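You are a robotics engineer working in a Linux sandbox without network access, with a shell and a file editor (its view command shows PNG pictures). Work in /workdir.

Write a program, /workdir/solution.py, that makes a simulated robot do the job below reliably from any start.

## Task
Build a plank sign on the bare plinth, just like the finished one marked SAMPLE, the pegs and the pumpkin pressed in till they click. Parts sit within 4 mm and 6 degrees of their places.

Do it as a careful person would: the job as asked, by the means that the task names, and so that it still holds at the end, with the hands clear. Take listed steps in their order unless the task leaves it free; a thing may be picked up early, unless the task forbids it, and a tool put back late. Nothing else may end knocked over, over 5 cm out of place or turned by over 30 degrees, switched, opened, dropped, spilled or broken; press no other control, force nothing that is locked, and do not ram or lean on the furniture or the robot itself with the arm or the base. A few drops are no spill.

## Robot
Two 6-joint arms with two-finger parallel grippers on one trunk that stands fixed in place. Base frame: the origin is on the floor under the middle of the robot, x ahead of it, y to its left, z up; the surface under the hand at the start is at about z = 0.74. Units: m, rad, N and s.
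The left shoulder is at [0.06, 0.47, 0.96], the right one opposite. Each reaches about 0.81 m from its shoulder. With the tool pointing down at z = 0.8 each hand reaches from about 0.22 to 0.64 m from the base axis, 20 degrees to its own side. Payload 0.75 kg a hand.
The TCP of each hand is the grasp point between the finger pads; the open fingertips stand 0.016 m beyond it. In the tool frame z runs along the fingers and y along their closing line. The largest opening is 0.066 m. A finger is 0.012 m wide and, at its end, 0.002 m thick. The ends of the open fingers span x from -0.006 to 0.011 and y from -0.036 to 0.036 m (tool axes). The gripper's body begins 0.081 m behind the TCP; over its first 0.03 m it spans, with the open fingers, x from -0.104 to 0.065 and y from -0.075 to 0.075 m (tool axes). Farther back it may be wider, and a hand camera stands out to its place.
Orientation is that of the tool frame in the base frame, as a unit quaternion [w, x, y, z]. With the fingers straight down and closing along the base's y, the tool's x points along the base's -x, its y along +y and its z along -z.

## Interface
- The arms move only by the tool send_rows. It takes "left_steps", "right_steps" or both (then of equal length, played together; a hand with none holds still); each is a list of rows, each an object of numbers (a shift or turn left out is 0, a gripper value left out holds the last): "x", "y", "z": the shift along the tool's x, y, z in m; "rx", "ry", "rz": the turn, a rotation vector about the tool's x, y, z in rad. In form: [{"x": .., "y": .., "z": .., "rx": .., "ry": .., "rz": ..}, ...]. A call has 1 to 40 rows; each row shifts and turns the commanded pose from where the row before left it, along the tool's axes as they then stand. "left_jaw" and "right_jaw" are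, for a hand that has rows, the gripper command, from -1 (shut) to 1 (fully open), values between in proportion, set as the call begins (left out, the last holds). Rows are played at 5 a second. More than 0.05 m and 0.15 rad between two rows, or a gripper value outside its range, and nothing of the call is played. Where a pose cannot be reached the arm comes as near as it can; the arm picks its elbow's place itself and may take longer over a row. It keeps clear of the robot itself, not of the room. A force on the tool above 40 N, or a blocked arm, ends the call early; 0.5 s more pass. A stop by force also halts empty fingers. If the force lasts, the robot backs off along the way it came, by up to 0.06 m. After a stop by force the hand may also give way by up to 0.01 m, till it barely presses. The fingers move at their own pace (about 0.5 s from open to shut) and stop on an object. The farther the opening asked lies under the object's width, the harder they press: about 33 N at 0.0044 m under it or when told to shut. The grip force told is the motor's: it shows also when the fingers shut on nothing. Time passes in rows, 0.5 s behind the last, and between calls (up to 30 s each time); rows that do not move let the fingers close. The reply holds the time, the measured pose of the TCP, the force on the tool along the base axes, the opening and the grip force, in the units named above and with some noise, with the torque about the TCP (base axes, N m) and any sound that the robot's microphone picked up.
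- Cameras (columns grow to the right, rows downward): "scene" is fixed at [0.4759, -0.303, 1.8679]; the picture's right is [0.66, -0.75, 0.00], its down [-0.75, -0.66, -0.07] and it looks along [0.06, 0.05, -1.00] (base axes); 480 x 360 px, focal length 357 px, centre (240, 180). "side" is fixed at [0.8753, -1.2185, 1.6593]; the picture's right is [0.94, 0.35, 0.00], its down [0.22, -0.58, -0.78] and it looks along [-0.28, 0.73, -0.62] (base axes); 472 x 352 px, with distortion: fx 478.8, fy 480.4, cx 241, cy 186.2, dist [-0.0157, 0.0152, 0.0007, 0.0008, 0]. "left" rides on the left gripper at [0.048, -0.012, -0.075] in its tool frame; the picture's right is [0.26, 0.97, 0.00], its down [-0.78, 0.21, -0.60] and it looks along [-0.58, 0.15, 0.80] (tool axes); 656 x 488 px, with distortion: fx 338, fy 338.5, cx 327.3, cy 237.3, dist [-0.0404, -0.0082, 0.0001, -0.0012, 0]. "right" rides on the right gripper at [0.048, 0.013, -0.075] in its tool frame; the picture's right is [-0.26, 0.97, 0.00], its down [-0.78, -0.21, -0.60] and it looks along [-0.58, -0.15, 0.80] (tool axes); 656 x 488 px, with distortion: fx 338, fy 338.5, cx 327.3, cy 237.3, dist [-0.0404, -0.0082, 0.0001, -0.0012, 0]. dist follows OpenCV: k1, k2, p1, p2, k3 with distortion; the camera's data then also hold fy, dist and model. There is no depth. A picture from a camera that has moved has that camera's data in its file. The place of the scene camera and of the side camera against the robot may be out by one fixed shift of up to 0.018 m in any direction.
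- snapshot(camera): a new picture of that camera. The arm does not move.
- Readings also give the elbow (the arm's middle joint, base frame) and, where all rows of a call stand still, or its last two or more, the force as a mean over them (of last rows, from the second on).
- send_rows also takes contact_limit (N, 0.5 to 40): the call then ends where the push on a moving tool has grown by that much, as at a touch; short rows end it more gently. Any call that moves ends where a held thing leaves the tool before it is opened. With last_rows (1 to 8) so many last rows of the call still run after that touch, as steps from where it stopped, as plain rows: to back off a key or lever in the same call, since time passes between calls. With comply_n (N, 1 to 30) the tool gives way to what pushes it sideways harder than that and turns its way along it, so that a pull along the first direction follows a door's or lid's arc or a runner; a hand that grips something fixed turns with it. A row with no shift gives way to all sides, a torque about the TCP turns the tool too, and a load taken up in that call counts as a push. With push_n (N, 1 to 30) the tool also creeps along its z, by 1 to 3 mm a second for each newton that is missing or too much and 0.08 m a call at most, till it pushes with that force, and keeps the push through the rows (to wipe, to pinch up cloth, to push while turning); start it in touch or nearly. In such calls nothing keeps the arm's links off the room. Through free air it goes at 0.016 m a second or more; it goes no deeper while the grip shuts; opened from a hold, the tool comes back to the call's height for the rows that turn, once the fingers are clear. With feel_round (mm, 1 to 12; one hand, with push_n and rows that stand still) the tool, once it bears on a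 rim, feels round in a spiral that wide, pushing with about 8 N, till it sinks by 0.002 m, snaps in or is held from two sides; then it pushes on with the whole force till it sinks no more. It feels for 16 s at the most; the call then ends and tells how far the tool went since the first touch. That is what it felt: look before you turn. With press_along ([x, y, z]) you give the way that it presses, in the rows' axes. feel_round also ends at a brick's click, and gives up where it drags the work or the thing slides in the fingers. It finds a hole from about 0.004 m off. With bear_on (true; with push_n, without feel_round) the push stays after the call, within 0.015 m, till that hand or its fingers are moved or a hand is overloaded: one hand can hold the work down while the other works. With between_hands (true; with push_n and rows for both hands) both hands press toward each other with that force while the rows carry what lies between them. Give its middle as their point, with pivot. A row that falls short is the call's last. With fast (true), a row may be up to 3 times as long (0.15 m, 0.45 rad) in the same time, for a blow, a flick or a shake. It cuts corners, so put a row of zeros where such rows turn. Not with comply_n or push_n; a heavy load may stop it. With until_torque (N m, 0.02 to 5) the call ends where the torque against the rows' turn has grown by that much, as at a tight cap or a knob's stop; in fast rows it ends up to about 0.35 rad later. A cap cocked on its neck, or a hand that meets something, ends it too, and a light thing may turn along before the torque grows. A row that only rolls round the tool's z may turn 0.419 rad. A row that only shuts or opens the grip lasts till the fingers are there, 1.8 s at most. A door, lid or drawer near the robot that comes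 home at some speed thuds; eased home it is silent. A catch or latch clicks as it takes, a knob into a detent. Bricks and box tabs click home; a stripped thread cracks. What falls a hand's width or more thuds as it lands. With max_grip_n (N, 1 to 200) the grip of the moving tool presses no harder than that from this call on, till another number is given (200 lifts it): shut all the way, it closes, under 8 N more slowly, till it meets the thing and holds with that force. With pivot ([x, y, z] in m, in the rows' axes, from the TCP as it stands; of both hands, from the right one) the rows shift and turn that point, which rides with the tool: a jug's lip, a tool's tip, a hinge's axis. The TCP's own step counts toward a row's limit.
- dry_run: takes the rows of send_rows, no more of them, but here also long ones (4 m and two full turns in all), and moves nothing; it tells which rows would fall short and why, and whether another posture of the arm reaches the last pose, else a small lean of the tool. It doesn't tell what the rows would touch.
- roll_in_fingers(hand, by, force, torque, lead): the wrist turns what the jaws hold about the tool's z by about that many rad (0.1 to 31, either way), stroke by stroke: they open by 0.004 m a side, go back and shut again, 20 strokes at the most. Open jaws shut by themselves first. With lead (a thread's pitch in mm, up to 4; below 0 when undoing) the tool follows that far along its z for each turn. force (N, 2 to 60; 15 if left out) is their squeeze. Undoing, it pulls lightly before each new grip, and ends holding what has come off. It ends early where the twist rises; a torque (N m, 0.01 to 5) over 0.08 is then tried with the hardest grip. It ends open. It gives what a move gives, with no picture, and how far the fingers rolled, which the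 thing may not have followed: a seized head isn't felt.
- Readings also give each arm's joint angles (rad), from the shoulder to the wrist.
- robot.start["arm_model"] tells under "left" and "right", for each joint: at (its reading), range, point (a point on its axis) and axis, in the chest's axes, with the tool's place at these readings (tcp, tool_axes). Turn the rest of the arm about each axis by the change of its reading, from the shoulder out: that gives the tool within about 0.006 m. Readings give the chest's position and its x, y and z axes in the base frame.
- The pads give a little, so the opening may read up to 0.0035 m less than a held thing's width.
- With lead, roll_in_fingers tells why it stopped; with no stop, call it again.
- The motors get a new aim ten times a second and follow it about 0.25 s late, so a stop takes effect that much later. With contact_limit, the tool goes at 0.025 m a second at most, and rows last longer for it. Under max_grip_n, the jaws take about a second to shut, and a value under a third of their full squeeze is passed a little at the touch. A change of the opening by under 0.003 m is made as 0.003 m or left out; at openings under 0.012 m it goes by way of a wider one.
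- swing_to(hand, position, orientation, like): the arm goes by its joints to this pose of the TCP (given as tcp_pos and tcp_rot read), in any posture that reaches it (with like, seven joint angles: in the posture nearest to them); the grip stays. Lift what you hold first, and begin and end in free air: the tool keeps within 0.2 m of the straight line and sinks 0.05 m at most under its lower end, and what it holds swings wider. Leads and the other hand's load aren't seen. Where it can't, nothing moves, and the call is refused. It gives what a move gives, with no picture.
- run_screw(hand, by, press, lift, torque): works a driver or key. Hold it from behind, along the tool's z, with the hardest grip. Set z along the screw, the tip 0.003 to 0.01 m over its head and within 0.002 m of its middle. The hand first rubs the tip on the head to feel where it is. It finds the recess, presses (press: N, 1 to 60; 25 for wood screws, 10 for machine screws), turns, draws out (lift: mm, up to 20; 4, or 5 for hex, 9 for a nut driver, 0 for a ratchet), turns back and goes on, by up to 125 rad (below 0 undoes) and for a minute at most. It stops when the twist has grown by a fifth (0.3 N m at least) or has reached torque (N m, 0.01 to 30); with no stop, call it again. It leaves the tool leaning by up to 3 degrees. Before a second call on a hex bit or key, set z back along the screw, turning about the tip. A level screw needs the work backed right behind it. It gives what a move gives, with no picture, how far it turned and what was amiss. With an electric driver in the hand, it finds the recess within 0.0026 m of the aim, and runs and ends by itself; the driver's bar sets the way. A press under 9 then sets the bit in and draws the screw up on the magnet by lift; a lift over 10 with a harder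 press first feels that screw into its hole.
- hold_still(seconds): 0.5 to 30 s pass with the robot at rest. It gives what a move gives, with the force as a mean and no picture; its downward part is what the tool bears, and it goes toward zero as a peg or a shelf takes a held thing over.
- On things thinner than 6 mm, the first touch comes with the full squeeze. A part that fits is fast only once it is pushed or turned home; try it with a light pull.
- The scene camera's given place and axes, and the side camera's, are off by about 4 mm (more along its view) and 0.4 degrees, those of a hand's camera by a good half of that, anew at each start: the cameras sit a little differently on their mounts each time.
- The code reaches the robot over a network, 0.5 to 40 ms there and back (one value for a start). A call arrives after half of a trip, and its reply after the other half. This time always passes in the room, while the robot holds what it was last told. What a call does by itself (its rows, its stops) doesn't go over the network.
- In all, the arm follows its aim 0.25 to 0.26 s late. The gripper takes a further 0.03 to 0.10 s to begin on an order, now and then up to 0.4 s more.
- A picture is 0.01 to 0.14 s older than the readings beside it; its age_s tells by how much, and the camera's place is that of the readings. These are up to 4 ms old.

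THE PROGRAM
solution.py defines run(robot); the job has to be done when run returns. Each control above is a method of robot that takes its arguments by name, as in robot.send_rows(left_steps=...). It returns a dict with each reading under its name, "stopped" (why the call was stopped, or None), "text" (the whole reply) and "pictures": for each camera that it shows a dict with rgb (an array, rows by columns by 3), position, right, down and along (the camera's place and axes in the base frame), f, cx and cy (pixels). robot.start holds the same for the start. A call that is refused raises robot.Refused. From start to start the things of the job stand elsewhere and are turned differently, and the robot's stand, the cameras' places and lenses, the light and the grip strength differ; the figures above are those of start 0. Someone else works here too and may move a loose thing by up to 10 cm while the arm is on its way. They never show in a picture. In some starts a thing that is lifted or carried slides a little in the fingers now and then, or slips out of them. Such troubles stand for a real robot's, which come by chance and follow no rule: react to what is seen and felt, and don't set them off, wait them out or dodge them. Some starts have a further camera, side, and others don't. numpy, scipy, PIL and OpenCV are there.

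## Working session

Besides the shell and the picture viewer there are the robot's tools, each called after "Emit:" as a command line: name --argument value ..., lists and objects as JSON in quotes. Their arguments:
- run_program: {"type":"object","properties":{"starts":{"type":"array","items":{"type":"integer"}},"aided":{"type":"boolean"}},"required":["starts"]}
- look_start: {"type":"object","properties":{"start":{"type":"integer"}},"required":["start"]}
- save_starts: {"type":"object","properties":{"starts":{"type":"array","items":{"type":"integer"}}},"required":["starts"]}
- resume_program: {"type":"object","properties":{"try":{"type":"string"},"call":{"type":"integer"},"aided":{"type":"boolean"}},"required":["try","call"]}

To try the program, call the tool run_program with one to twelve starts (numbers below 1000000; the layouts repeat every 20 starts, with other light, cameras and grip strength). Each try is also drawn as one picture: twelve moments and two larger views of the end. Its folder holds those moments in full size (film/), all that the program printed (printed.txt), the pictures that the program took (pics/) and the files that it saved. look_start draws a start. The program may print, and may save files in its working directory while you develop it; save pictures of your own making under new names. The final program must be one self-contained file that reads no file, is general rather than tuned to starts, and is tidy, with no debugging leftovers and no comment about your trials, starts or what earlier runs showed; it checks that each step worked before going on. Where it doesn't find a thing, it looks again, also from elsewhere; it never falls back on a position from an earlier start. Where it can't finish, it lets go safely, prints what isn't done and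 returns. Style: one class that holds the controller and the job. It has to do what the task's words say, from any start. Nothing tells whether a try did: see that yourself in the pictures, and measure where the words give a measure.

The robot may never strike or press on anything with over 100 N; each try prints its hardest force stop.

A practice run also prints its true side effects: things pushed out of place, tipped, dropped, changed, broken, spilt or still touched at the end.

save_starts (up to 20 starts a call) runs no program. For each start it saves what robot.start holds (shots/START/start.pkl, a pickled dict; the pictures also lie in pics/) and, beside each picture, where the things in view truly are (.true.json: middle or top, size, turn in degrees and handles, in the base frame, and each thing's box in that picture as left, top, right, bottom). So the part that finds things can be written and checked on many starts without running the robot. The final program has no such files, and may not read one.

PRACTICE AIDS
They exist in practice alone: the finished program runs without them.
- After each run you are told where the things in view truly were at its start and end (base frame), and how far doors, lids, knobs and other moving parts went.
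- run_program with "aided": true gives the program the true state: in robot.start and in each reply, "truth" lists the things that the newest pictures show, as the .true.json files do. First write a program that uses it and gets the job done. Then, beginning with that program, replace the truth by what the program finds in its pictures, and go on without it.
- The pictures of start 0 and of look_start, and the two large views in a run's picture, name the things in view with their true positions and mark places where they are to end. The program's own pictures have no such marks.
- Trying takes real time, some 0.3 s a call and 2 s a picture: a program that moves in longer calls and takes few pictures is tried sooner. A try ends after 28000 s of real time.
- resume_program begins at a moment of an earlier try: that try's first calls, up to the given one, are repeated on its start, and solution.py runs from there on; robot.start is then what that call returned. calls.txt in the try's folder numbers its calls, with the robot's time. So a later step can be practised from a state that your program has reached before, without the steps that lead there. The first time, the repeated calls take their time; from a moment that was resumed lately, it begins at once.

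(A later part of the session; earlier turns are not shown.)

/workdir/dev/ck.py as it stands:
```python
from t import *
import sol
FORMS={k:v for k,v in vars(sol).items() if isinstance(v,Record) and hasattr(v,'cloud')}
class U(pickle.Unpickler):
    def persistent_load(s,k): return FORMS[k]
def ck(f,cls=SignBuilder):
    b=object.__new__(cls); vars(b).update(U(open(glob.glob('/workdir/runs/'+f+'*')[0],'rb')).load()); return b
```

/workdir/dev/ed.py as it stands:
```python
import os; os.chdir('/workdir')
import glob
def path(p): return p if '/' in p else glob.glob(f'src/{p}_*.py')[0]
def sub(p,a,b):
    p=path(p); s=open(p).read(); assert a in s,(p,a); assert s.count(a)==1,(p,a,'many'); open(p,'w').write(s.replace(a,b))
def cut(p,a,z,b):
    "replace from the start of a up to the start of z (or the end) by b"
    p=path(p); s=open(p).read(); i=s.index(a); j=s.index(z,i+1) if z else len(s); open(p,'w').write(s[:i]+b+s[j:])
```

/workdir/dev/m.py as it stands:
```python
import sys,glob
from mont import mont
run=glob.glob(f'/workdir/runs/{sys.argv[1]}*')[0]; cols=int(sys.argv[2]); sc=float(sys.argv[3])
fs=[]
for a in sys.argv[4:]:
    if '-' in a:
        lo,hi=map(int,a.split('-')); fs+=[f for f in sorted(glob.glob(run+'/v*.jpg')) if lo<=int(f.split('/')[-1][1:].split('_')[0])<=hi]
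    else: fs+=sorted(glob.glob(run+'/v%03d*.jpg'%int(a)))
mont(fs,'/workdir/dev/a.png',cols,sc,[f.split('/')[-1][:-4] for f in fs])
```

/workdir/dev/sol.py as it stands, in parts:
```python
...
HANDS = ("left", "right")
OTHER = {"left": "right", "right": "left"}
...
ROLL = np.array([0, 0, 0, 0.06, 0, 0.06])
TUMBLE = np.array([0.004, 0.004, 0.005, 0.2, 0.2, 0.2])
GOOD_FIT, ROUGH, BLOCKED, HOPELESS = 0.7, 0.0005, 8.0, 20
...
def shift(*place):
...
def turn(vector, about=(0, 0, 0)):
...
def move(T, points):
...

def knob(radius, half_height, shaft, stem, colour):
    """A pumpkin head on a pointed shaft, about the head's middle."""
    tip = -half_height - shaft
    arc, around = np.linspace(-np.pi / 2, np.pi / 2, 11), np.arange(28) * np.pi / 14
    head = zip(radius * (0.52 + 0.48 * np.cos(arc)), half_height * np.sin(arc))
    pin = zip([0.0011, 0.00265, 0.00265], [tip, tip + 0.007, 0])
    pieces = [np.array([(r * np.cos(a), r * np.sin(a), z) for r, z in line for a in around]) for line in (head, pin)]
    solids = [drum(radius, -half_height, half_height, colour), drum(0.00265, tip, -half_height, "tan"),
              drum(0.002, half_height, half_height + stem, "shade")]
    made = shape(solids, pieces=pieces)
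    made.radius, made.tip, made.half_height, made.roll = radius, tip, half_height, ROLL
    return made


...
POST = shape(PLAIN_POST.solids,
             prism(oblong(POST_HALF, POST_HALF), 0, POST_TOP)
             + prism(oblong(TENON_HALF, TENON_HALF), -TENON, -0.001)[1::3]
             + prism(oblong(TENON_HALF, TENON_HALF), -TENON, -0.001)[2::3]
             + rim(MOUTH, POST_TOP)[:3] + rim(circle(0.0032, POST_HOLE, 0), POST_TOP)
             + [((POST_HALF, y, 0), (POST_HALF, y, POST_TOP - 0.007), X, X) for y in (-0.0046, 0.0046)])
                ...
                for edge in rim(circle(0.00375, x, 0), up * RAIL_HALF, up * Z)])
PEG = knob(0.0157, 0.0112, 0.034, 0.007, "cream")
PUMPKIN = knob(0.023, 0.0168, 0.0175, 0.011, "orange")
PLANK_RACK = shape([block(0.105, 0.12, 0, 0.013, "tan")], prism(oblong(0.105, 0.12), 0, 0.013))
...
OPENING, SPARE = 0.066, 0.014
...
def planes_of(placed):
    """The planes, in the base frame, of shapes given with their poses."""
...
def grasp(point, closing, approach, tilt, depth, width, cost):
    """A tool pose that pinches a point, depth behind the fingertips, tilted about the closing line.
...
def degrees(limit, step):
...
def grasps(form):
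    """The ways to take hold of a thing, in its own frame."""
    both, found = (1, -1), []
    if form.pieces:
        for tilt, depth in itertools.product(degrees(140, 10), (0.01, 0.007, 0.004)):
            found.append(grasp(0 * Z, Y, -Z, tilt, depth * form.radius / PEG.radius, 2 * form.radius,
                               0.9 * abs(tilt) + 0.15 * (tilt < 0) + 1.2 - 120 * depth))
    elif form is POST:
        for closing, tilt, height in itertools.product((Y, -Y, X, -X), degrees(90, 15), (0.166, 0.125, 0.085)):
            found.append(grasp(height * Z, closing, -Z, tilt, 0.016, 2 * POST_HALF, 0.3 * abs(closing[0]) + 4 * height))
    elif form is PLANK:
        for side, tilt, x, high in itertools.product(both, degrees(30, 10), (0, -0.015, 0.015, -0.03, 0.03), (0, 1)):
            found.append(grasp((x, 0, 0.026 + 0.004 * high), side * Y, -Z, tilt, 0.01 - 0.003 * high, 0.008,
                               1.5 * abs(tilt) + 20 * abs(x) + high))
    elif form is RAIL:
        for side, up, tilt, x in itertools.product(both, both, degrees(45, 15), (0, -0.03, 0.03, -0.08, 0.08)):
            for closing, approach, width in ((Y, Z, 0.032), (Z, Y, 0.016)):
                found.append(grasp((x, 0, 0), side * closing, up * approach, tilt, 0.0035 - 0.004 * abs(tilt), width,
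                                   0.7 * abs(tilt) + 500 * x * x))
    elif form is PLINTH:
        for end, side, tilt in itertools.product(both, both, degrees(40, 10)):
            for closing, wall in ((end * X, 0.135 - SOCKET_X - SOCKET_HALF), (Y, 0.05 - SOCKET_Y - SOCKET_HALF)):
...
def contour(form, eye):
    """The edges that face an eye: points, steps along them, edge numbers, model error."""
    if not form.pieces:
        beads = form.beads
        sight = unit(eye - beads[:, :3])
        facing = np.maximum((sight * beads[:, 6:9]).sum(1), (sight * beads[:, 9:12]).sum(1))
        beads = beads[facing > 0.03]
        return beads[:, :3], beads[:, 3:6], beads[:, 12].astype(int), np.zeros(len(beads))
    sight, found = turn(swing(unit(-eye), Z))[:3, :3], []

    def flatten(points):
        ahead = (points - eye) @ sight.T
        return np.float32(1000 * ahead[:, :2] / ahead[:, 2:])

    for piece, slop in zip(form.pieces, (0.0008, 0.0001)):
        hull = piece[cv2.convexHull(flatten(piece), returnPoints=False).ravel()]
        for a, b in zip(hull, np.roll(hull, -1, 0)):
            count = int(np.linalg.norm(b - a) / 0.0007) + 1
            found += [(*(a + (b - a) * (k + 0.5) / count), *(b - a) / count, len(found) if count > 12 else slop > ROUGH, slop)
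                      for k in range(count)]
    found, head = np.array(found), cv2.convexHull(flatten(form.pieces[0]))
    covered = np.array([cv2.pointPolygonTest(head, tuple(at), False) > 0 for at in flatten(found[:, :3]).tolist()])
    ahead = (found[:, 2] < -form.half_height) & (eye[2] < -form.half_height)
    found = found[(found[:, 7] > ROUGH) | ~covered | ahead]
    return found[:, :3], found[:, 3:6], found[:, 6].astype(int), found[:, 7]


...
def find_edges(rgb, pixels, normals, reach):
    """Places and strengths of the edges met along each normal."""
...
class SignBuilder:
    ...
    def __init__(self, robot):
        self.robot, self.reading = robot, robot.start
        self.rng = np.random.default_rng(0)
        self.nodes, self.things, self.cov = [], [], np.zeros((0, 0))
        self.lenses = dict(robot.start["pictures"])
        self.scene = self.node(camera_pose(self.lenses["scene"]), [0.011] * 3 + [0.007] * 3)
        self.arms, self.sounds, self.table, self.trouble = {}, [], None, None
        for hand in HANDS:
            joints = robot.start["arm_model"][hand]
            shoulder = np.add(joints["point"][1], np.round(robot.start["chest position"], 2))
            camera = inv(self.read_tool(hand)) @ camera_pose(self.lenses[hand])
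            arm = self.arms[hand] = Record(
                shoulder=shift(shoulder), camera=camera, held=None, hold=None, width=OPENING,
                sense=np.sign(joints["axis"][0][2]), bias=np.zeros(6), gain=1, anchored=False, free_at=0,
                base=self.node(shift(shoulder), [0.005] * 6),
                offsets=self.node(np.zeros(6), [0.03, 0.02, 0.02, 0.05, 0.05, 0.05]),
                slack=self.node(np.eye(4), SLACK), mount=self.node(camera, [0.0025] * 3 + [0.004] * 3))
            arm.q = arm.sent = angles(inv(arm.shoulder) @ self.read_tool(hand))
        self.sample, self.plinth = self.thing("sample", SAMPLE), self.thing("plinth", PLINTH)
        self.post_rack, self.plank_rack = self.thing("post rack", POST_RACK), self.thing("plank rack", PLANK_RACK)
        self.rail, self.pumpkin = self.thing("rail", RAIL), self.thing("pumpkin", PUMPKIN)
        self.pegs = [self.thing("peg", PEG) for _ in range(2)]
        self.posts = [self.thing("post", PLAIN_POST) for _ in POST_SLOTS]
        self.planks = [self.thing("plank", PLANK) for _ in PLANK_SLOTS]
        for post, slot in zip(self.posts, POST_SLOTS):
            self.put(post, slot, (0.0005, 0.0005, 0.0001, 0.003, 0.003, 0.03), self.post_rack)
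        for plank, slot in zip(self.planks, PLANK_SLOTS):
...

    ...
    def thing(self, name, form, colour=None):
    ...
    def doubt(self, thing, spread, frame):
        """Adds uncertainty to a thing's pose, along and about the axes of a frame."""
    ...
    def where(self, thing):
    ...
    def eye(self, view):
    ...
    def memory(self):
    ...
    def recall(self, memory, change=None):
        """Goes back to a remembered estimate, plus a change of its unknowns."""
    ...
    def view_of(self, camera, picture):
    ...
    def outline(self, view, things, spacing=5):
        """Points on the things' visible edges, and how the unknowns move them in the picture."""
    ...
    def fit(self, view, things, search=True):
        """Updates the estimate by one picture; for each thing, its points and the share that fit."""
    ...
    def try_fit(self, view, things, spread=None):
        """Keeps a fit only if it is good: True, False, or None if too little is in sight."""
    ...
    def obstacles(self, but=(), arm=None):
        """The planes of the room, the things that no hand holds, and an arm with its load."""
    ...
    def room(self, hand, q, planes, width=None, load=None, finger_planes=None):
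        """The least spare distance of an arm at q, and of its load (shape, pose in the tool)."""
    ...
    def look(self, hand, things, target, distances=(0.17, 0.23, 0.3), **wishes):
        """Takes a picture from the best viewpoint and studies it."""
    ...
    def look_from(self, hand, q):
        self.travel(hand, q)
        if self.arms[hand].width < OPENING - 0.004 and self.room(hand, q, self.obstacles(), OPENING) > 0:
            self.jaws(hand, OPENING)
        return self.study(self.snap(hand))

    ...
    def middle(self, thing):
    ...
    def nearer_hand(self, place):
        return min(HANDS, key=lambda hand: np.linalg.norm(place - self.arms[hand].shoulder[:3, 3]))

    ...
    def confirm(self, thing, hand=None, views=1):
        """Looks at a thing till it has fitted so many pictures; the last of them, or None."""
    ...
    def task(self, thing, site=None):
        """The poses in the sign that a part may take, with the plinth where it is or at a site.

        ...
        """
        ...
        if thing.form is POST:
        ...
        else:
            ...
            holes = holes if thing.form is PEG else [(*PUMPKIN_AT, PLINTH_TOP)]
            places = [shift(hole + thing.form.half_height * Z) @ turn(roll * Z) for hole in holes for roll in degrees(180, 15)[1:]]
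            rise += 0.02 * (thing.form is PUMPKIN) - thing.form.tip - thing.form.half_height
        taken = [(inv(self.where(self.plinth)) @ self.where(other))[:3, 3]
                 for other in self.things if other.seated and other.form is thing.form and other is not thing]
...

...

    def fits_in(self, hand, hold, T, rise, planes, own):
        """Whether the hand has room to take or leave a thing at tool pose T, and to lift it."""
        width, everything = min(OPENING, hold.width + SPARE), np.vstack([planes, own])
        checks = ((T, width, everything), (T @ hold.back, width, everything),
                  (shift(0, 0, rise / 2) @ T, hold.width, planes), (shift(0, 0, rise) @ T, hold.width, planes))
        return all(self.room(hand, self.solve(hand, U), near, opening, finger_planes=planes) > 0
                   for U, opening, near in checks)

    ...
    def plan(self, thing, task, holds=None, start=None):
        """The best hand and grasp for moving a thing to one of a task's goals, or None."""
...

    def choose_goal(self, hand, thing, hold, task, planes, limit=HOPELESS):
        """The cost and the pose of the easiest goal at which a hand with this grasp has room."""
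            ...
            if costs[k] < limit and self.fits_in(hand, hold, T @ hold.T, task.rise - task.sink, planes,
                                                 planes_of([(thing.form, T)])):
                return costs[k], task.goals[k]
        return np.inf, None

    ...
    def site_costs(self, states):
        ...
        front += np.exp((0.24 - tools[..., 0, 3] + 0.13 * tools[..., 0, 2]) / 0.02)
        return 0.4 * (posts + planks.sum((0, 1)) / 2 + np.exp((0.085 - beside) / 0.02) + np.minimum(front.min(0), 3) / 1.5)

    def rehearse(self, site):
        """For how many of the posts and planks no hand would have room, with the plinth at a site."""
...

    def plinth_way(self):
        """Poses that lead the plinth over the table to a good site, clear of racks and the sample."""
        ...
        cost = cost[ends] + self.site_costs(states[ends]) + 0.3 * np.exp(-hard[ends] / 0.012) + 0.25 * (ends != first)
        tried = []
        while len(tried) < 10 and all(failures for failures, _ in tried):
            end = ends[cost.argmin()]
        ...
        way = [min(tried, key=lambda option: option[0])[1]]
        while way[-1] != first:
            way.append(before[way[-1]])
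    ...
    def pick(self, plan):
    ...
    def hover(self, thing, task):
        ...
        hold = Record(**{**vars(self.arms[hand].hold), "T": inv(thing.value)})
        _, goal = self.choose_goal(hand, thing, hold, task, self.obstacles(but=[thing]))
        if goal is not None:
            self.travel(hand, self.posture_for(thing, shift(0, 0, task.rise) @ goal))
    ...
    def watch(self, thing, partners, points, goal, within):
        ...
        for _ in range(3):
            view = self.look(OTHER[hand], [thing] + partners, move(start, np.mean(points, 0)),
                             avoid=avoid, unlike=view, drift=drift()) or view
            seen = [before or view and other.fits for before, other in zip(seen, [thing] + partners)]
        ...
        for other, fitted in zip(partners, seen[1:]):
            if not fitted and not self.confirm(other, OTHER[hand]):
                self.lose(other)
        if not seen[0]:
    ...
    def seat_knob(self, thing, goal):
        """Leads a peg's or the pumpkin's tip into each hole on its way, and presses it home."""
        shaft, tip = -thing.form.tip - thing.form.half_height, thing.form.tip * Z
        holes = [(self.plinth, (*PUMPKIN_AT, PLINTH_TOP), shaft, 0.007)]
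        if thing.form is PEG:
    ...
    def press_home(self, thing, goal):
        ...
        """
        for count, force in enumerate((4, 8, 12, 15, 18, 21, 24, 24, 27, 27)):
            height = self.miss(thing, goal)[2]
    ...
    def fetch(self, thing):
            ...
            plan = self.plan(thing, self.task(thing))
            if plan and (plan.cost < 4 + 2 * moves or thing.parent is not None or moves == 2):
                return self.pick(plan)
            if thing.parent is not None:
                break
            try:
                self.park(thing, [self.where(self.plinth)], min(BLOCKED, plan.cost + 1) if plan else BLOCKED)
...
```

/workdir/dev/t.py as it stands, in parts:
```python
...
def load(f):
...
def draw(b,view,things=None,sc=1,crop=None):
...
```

View /workdir/dev/a.png

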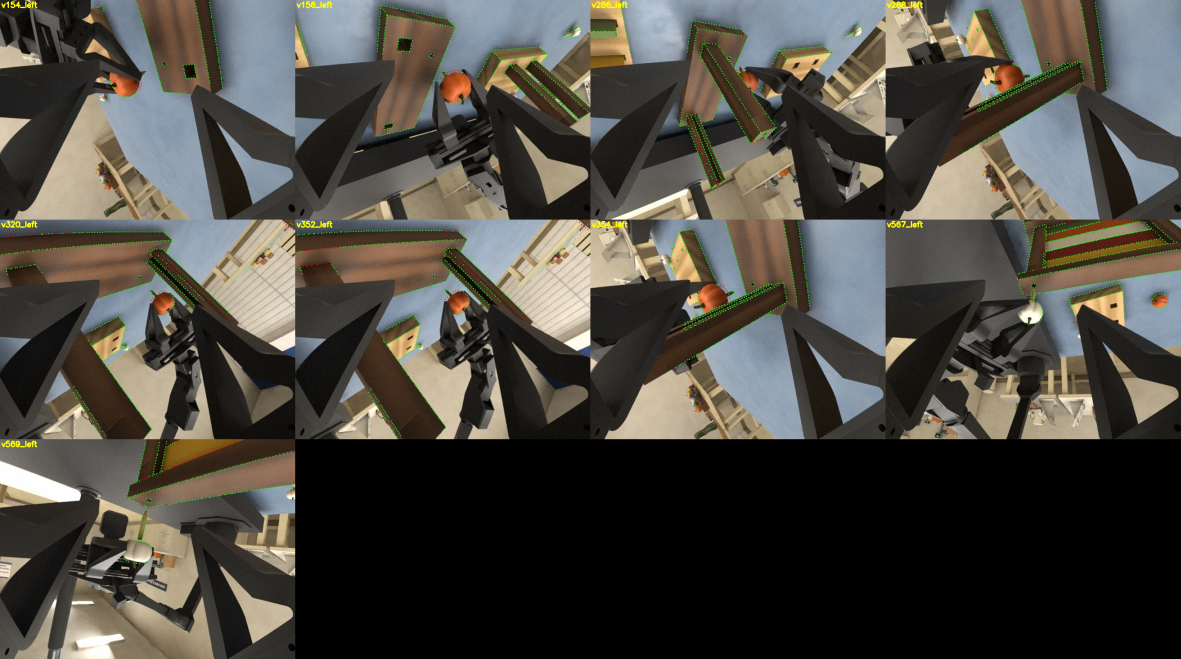

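```bash
cd /workdir/dev; python t.py; cat > t6.py <<'EOF'
from ck import *
from scipy.optimize import minimize
def knob2(radius, hh, shaft, flat_, stem=0.01, colour='orange'):
    tip=-hh-shaft; arc,around=np.linspace(-np.pi/2,np.pi/2,11),np.arange(28)*np.pi/14
    head=zip(radius*(flat_+(1-flat_)*np.cos(arc)),hh*np.sin(arc)); pin=zip([.0011,.00265,.00265],[tip,tip+.007,0])
    pieces=[np.array([(r*np.cos(a),r*np.sin(a),z) for r,z in line for a in around]) for line in (head,pin)]
    m=Record(**vars(PUMPKIN if colour=='orange' else PEG)); m.pieces=pieces; m.radius,m.tip,m.half_height=radius,tip,hh; return m
data={'pumpkin':[],'peg':[]}
for run in ('039_start61','039_start32','037_start49','035_start24','035_start26'):
    f=sorted(glob.glob(f'/workdir/runs/{run}/ck_*draw_near*'))[0]; n=int(f.split('ck_')[1][:3])
    raws=sorted(glob.glob(f'/workdir/runs/{run}/pics/*right.png'))
    for vf in sorted(glob.glob(f'/workdir/runs/{run}/v*right.jpg')):
        k=int(vf.split('/v')[-1][:3])
        if not 26<k<=n: continue
        im=cv2.imread(vf)[::8,::8].astype(int); raw=min(raws[:25],key=lambda r:np.abs(cv2.imread(r)[::8,::8]-im).mean())
        b=ck(run+'/'+f.split('/')[-1]); v=b.view_of('right',load(raw))
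        for t in [b.pumpkin]+b.pegs:
            if t.known and np.linalg.norm(b.eye(v)[0][:3,3]-b.where(t)[:3,3])<.27 and b.try_fit(v,[t],TUMBLE/4):
                m=b.outline(v,[t])
                if (m.slop<.3).sum()>=6 and (m.slop>.5).sum()>18: data[t.name].append((b,v,t,b.memory()))
for name,D in data.items():
    print(name,len(D))
    def cost(p,show=False):
        form=knob2(*(p[:3]*1e-3),p[3],colour='orange' if name=='pumpkin' else 'cream'); tot=[]; ims=[]
        for b,v,t,mem in D:
            old=t.form; t.form=form; b.recall(mem); b.doubt(t,np.array([.002,.002,.0005,.1,.1,.1]),shift(b.where(t)[:3,3])); b.rng=np.random.default_rng(0)
            b.fit(v,[t],search=False); m=b.outline(v,[t],spacing=2); o,pw=find_edges(v.rgb,m.pixels,m.normals,6)
            r=np.where(pw>0,np.abs(o),6).min(1); tot.append(np.log1p((r/.7)**2).mean())
            if show:
                c=m.pixels.mean(0); ims.append(cv2.getRectSubPix(draw(b,v,[t],2),(290,290),tuple(map(float,2*c))))
            t.form=old
        return ims if show else np.mean(tot)
    p0=np.array([23,16.8,17.5,.52] if name=='pumpkin' else [15.7,11.2,34,.52]); print(cost(p0))
    p=np.array([22.5,15,20.5,.45]) if name=='pumpkin' else p0.copy(); best=cost(p)
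    for step in (1,.5,.25):
      for rep in range(2):
        for k in range(4):
            for s in (1,-1):
                q=p.copy(); q[k]+=s*step*(.12 if k==3 else 1); c=cost(q)
                if c<best: best,p=c,q; break
    print(p,best); ims=cost(p,True)[:4]; ims+=[ims[0]*0]*(4-len(ims)); data[name]=np.hstack(ims)
cv2.imwrite('a.png',np.vstack(list(data.values())))
EOF
python t6.py
```

```text
pumpkin 8
1.4664131083002112
[22.75 15.5  21.    0.45] 0.5525479728393765
peg 22
0.6772197285836736
[15.7  10.7  33.75  0.49] 0.3977976394430808
```

View /workdir/dev/a.png

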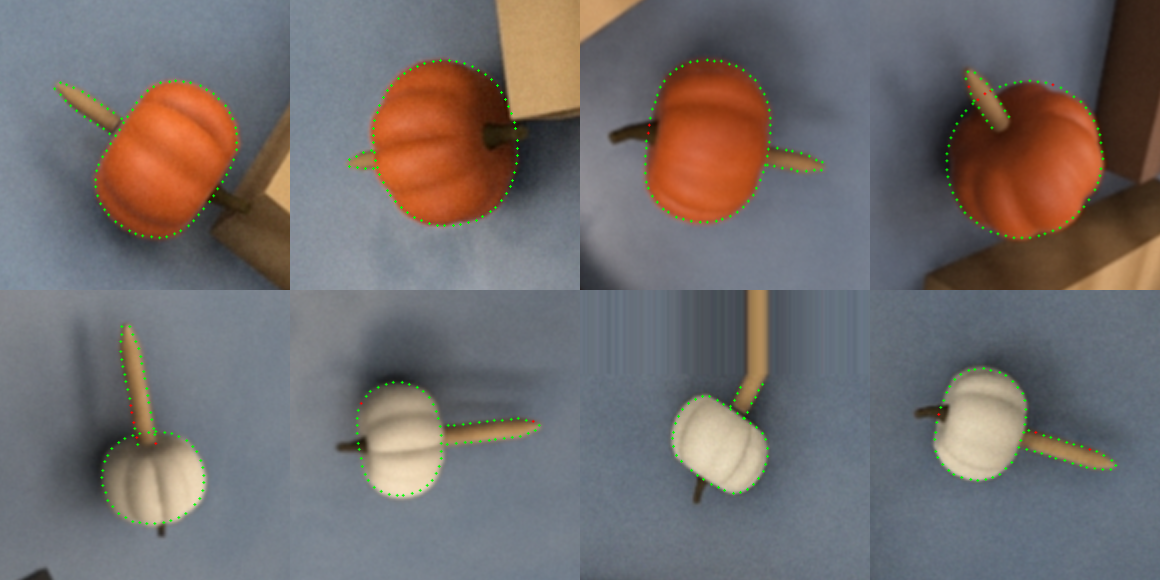

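```bash
cd /workdir/dev; cat > e_.py <<'EOF'
from ed import *
sub('b', 'def knob(radius, half_height, shaft, stem, colour):\n    """A pumpkin head on a pointed shaft, about the head\'s middle."""',
         'def knob(radius, half_height, shaft, stem, colour):\n    """A pumpkin head on a pointed shaft, about the head\'s middle; seated, the head stays a little proud."""')
sub('b', '(0.52 + 0.48 * np.cos(arc))', '(0.47 + 0.53 * np.cos(arc))')
sub('b', 'made.radius, made.tip, made.half_height, made.roll = radius, tip, half_height, ROLL',
         'made.radius, made.tip, made.half_height, made.roll = radius, tip, half_height, ROLL\n    made.depth = shaft - 0.0012')
sub('b', 'knob(0.0157, 0.0112, 0.034, 0.007, "cream")', 'knob(0.0157, 0.0107, 0.0338, 0.007, "cream")')
sub('b', 'knob(0.023, 0.0168, 0.0175, 0.011, "orange")', 'knob(0.0227, 0.0155, 0.021, 0.01, "orange")')
sub('b', '''(0.01, 0.007, 0.004)):
            found.append(grasp(0 * Z, Y, -Z, tilt, depth * form.radius / PEG.radius, 2 * form.radius,
                               0.9 * abs(tilt) + 0.15 * (tilt < 0) + 1.2 - 120 * depth))''',
'''(0.0105, 0.008, 0.0055)):
            found.append(grasp(0.002 * abs(np.sin(tilt)) * Z, Y, -Z, tilt, depth, 2 * form.radius,
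                               0.9 * abs(tilt) + 0.15 * (tilt < 0) + 1.25 - 120 * depth))''')
sub('b', '''        for side, tilt, x, high in itertools.product(both, degrees(30, 10), (0, -0.015, 0.015, -0.03, 0.03), (0, 1)):
            found.append(grasp((x, 0, 0.026 + 0.004 * high), side * Y, -Z, tilt, 0.01 - 0.003 * high, 0.008,
                               1.5 * abs(tilt) + 20 * abs(x) + high))''',
'''        for side, tilt, x in itertools.product(both, degrees(30, 10), (0, -0.015, 0.015, -0.03, 0.03)):
            found.append(grasp((x, 0, 0.026), side * Y, -Z, tilt, 0.01, 0.008, 1.5 * abs(tilt) + 20 * abs(x)))''')
sub('c', '(0.0008, 0.0001)', '(0.0006, 0.0001)')
sub('h', '''            places = [shift(hole + thing.form.half_height * Z) @ turn(roll * Z) for hole in holes for roll in degrees(180, 15)[1:]]
            rise += 0.02 * (thing.form is PUMPKIN) - thing.form.tip - thing.form.half_height
''', '''            places = [shift(hole - (thing.form.tip + thing.form.depth) * Z) @ turn(roll * Z)
                      for hole in holes for roll in degrees(180, 15)[1:]]
            rise, sink = rise + thing.form.depth + 0.02 * (thing.form is PUMPKIN), -0.001 - 0.002 * (thing.form is PUMPKIN)
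''')
sub('h', '''    def fits_in(self, hand, hold, T, rise, planes, own):''', '''    def fits_in(self, hand, hold, T, rise, planes, own, spare=0.0):''')
sub('h', '''        checks = ((T, width, everything), (T @ hold.back, width, everything),
''', '''        checks = ((T, width, everything), (T @ hold.back, width, everything), (T, hold.width - 0.003, planes),
''')
sub('h', 'finger_planes=planes) > 0\n', 'finger_planes=planes) > spare\n')
sub('h', 'def choose_goal(self, hand, thing, hold, task, planes, limit=HOPELESS):', 'def choose_goal(self, hand, thing, hold, task, planes, limit=HOPELESS, spare=0.0):')
sub('h', 'planes_of([(thing.form, T)])):\n                return costs[k]', 'planes_of([(thing.form, T)]), spare):\n                return costs[k]')
cut('h', '    def rehearse(self, site):', '    def plinth_way(self):', '')
cut('h', '        tried = []\n', '        while way[-1] != first', '        way = [ends[cost.argmin()]]\n')
sub('h', '''        return 0.4 * (posts + planks.sum((0, 1)) / 2 + np.exp((0.085 - beside) / 0.02) + np.minimum(front.min(0), 3) / 1.5)''',
'''        far = np.max([np.linalg.norm(states[:, :2] - arm.shoulder[:2, 3], axis=1) for arm in self.arms.values()], 0)
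        return 0.4 * (posts + np.minimum(planks, 3.5).sum((0, 1)) / 2 + np.minimum(front.min(0), 3) / 1.5
                      + np.exp((0.085 - beside) / 0.02) + np.exp((far - 0.74) / 0.04))''')
sub('i', '''        _, goal = self.choose_goal(hand, thing, hold, task, self.obstacles(but=[thing]))
''', '''        planes = self.obstacles(but=[thing])
        goals = (self.choose_goal(hand, thing, hold, task, planes, spare=spare)[1] for spare in (0, -0.003))
        goal = next((goal for goal in goals if goal is not None), None)
''')
sub('i', '''        shaft, tip = -thing.form.tip - thing.form.half_height, thing.form.tip * Z
''', '''        shaft, tip = thing.form.depth, thing.form.tip * Z
''')
sub('i', '''            if not fitted and not self.confirm(other, OTHER[hand]):
''', '''            if not fitted and not self.confirm(other, OTHER[hand]) and other.fits is False:
''')
sub('i', '''            view = self.look(OTHER[hand], [thing] + partners, move(start, np.mean(points, 0)),
''', '''            view = self.look(OTHER[hand], [thing] + partners, move(start, np.mean(points, 0)), (0.17, 0.23, 0.3, 0.4),
''')
sub('i', '(4, 8, 12, 15, 18, 21, 24, 24, 27, 27)', '(4, 8, 12, 15, 18, 21, 23, 23)')
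sub('f', '''        if self.arms[hand].width < OPENING - 0.004 and self.room(hand, q, self.obstacles(), OPENING) > 0:
''', '''        arm = self.arms[hand]
        if not arm.held and arm.width < OPENING - 0.004 and self.room(hand, q, self.obstacles(), OPENING) > 0:
''')
sub('g', '''        return min(HANDS, key=lambda hand: np.linalg.norm(place - self.arms[hand].shoulder[:3, 3]))''',
'''        """The hand nearer to a place, unless only the other is free."""
        return min(HANDS, key=lambda hand: np.linalg.norm(place - self.arms[hand].shoulder[:3, 3]) + bool(self.arms[hand].held))''')
sub('j', '''            if plan and (plan.cost < 4 + 2 * moves or thing.parent is not None or moves == 2):
                return self.pick(plan)
            if thing.parent is not None:
                break
''', '''            if plan and (plan.cost < 4 + 2 * moves or thing.form is POST or moves == 2):
                return self.pick(plan)
''')
EOF
python e_.py; python t.py; cat > k7.py <<'EOF'
from ck import *
b=ck('039_start61/ck_586_mount_peg')
for p in b.pegs: print(p.known,p.seated,p.fits,b.where(p)[:3,3],b.where(p)[:3,2])
print(b.where(b.pumpkin)[:3,3], b.where(b.post_rack)[:3,3])
p=[p for p in b.pegs if not p.seated][0]; pl=b.plan(p,b.task(p)); print(pl and (pl.cost,pl.hand,pl.hold.T[:3,2]))
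EOF
python k7.py; cd ..; python dev/m.py 039_start61 3 0.6 465 467 469 471 474 549
```

```text
True True True [0.25  0.042 0.974] [ 0.    -0.001  1.   ]
True False None [ 0.295 -0.34   0.753] [-0.887  0.43   0.166]
[ 0.572 -0.27   0.76 ] [ 0.379 -0.291  0.74 ]
None
```

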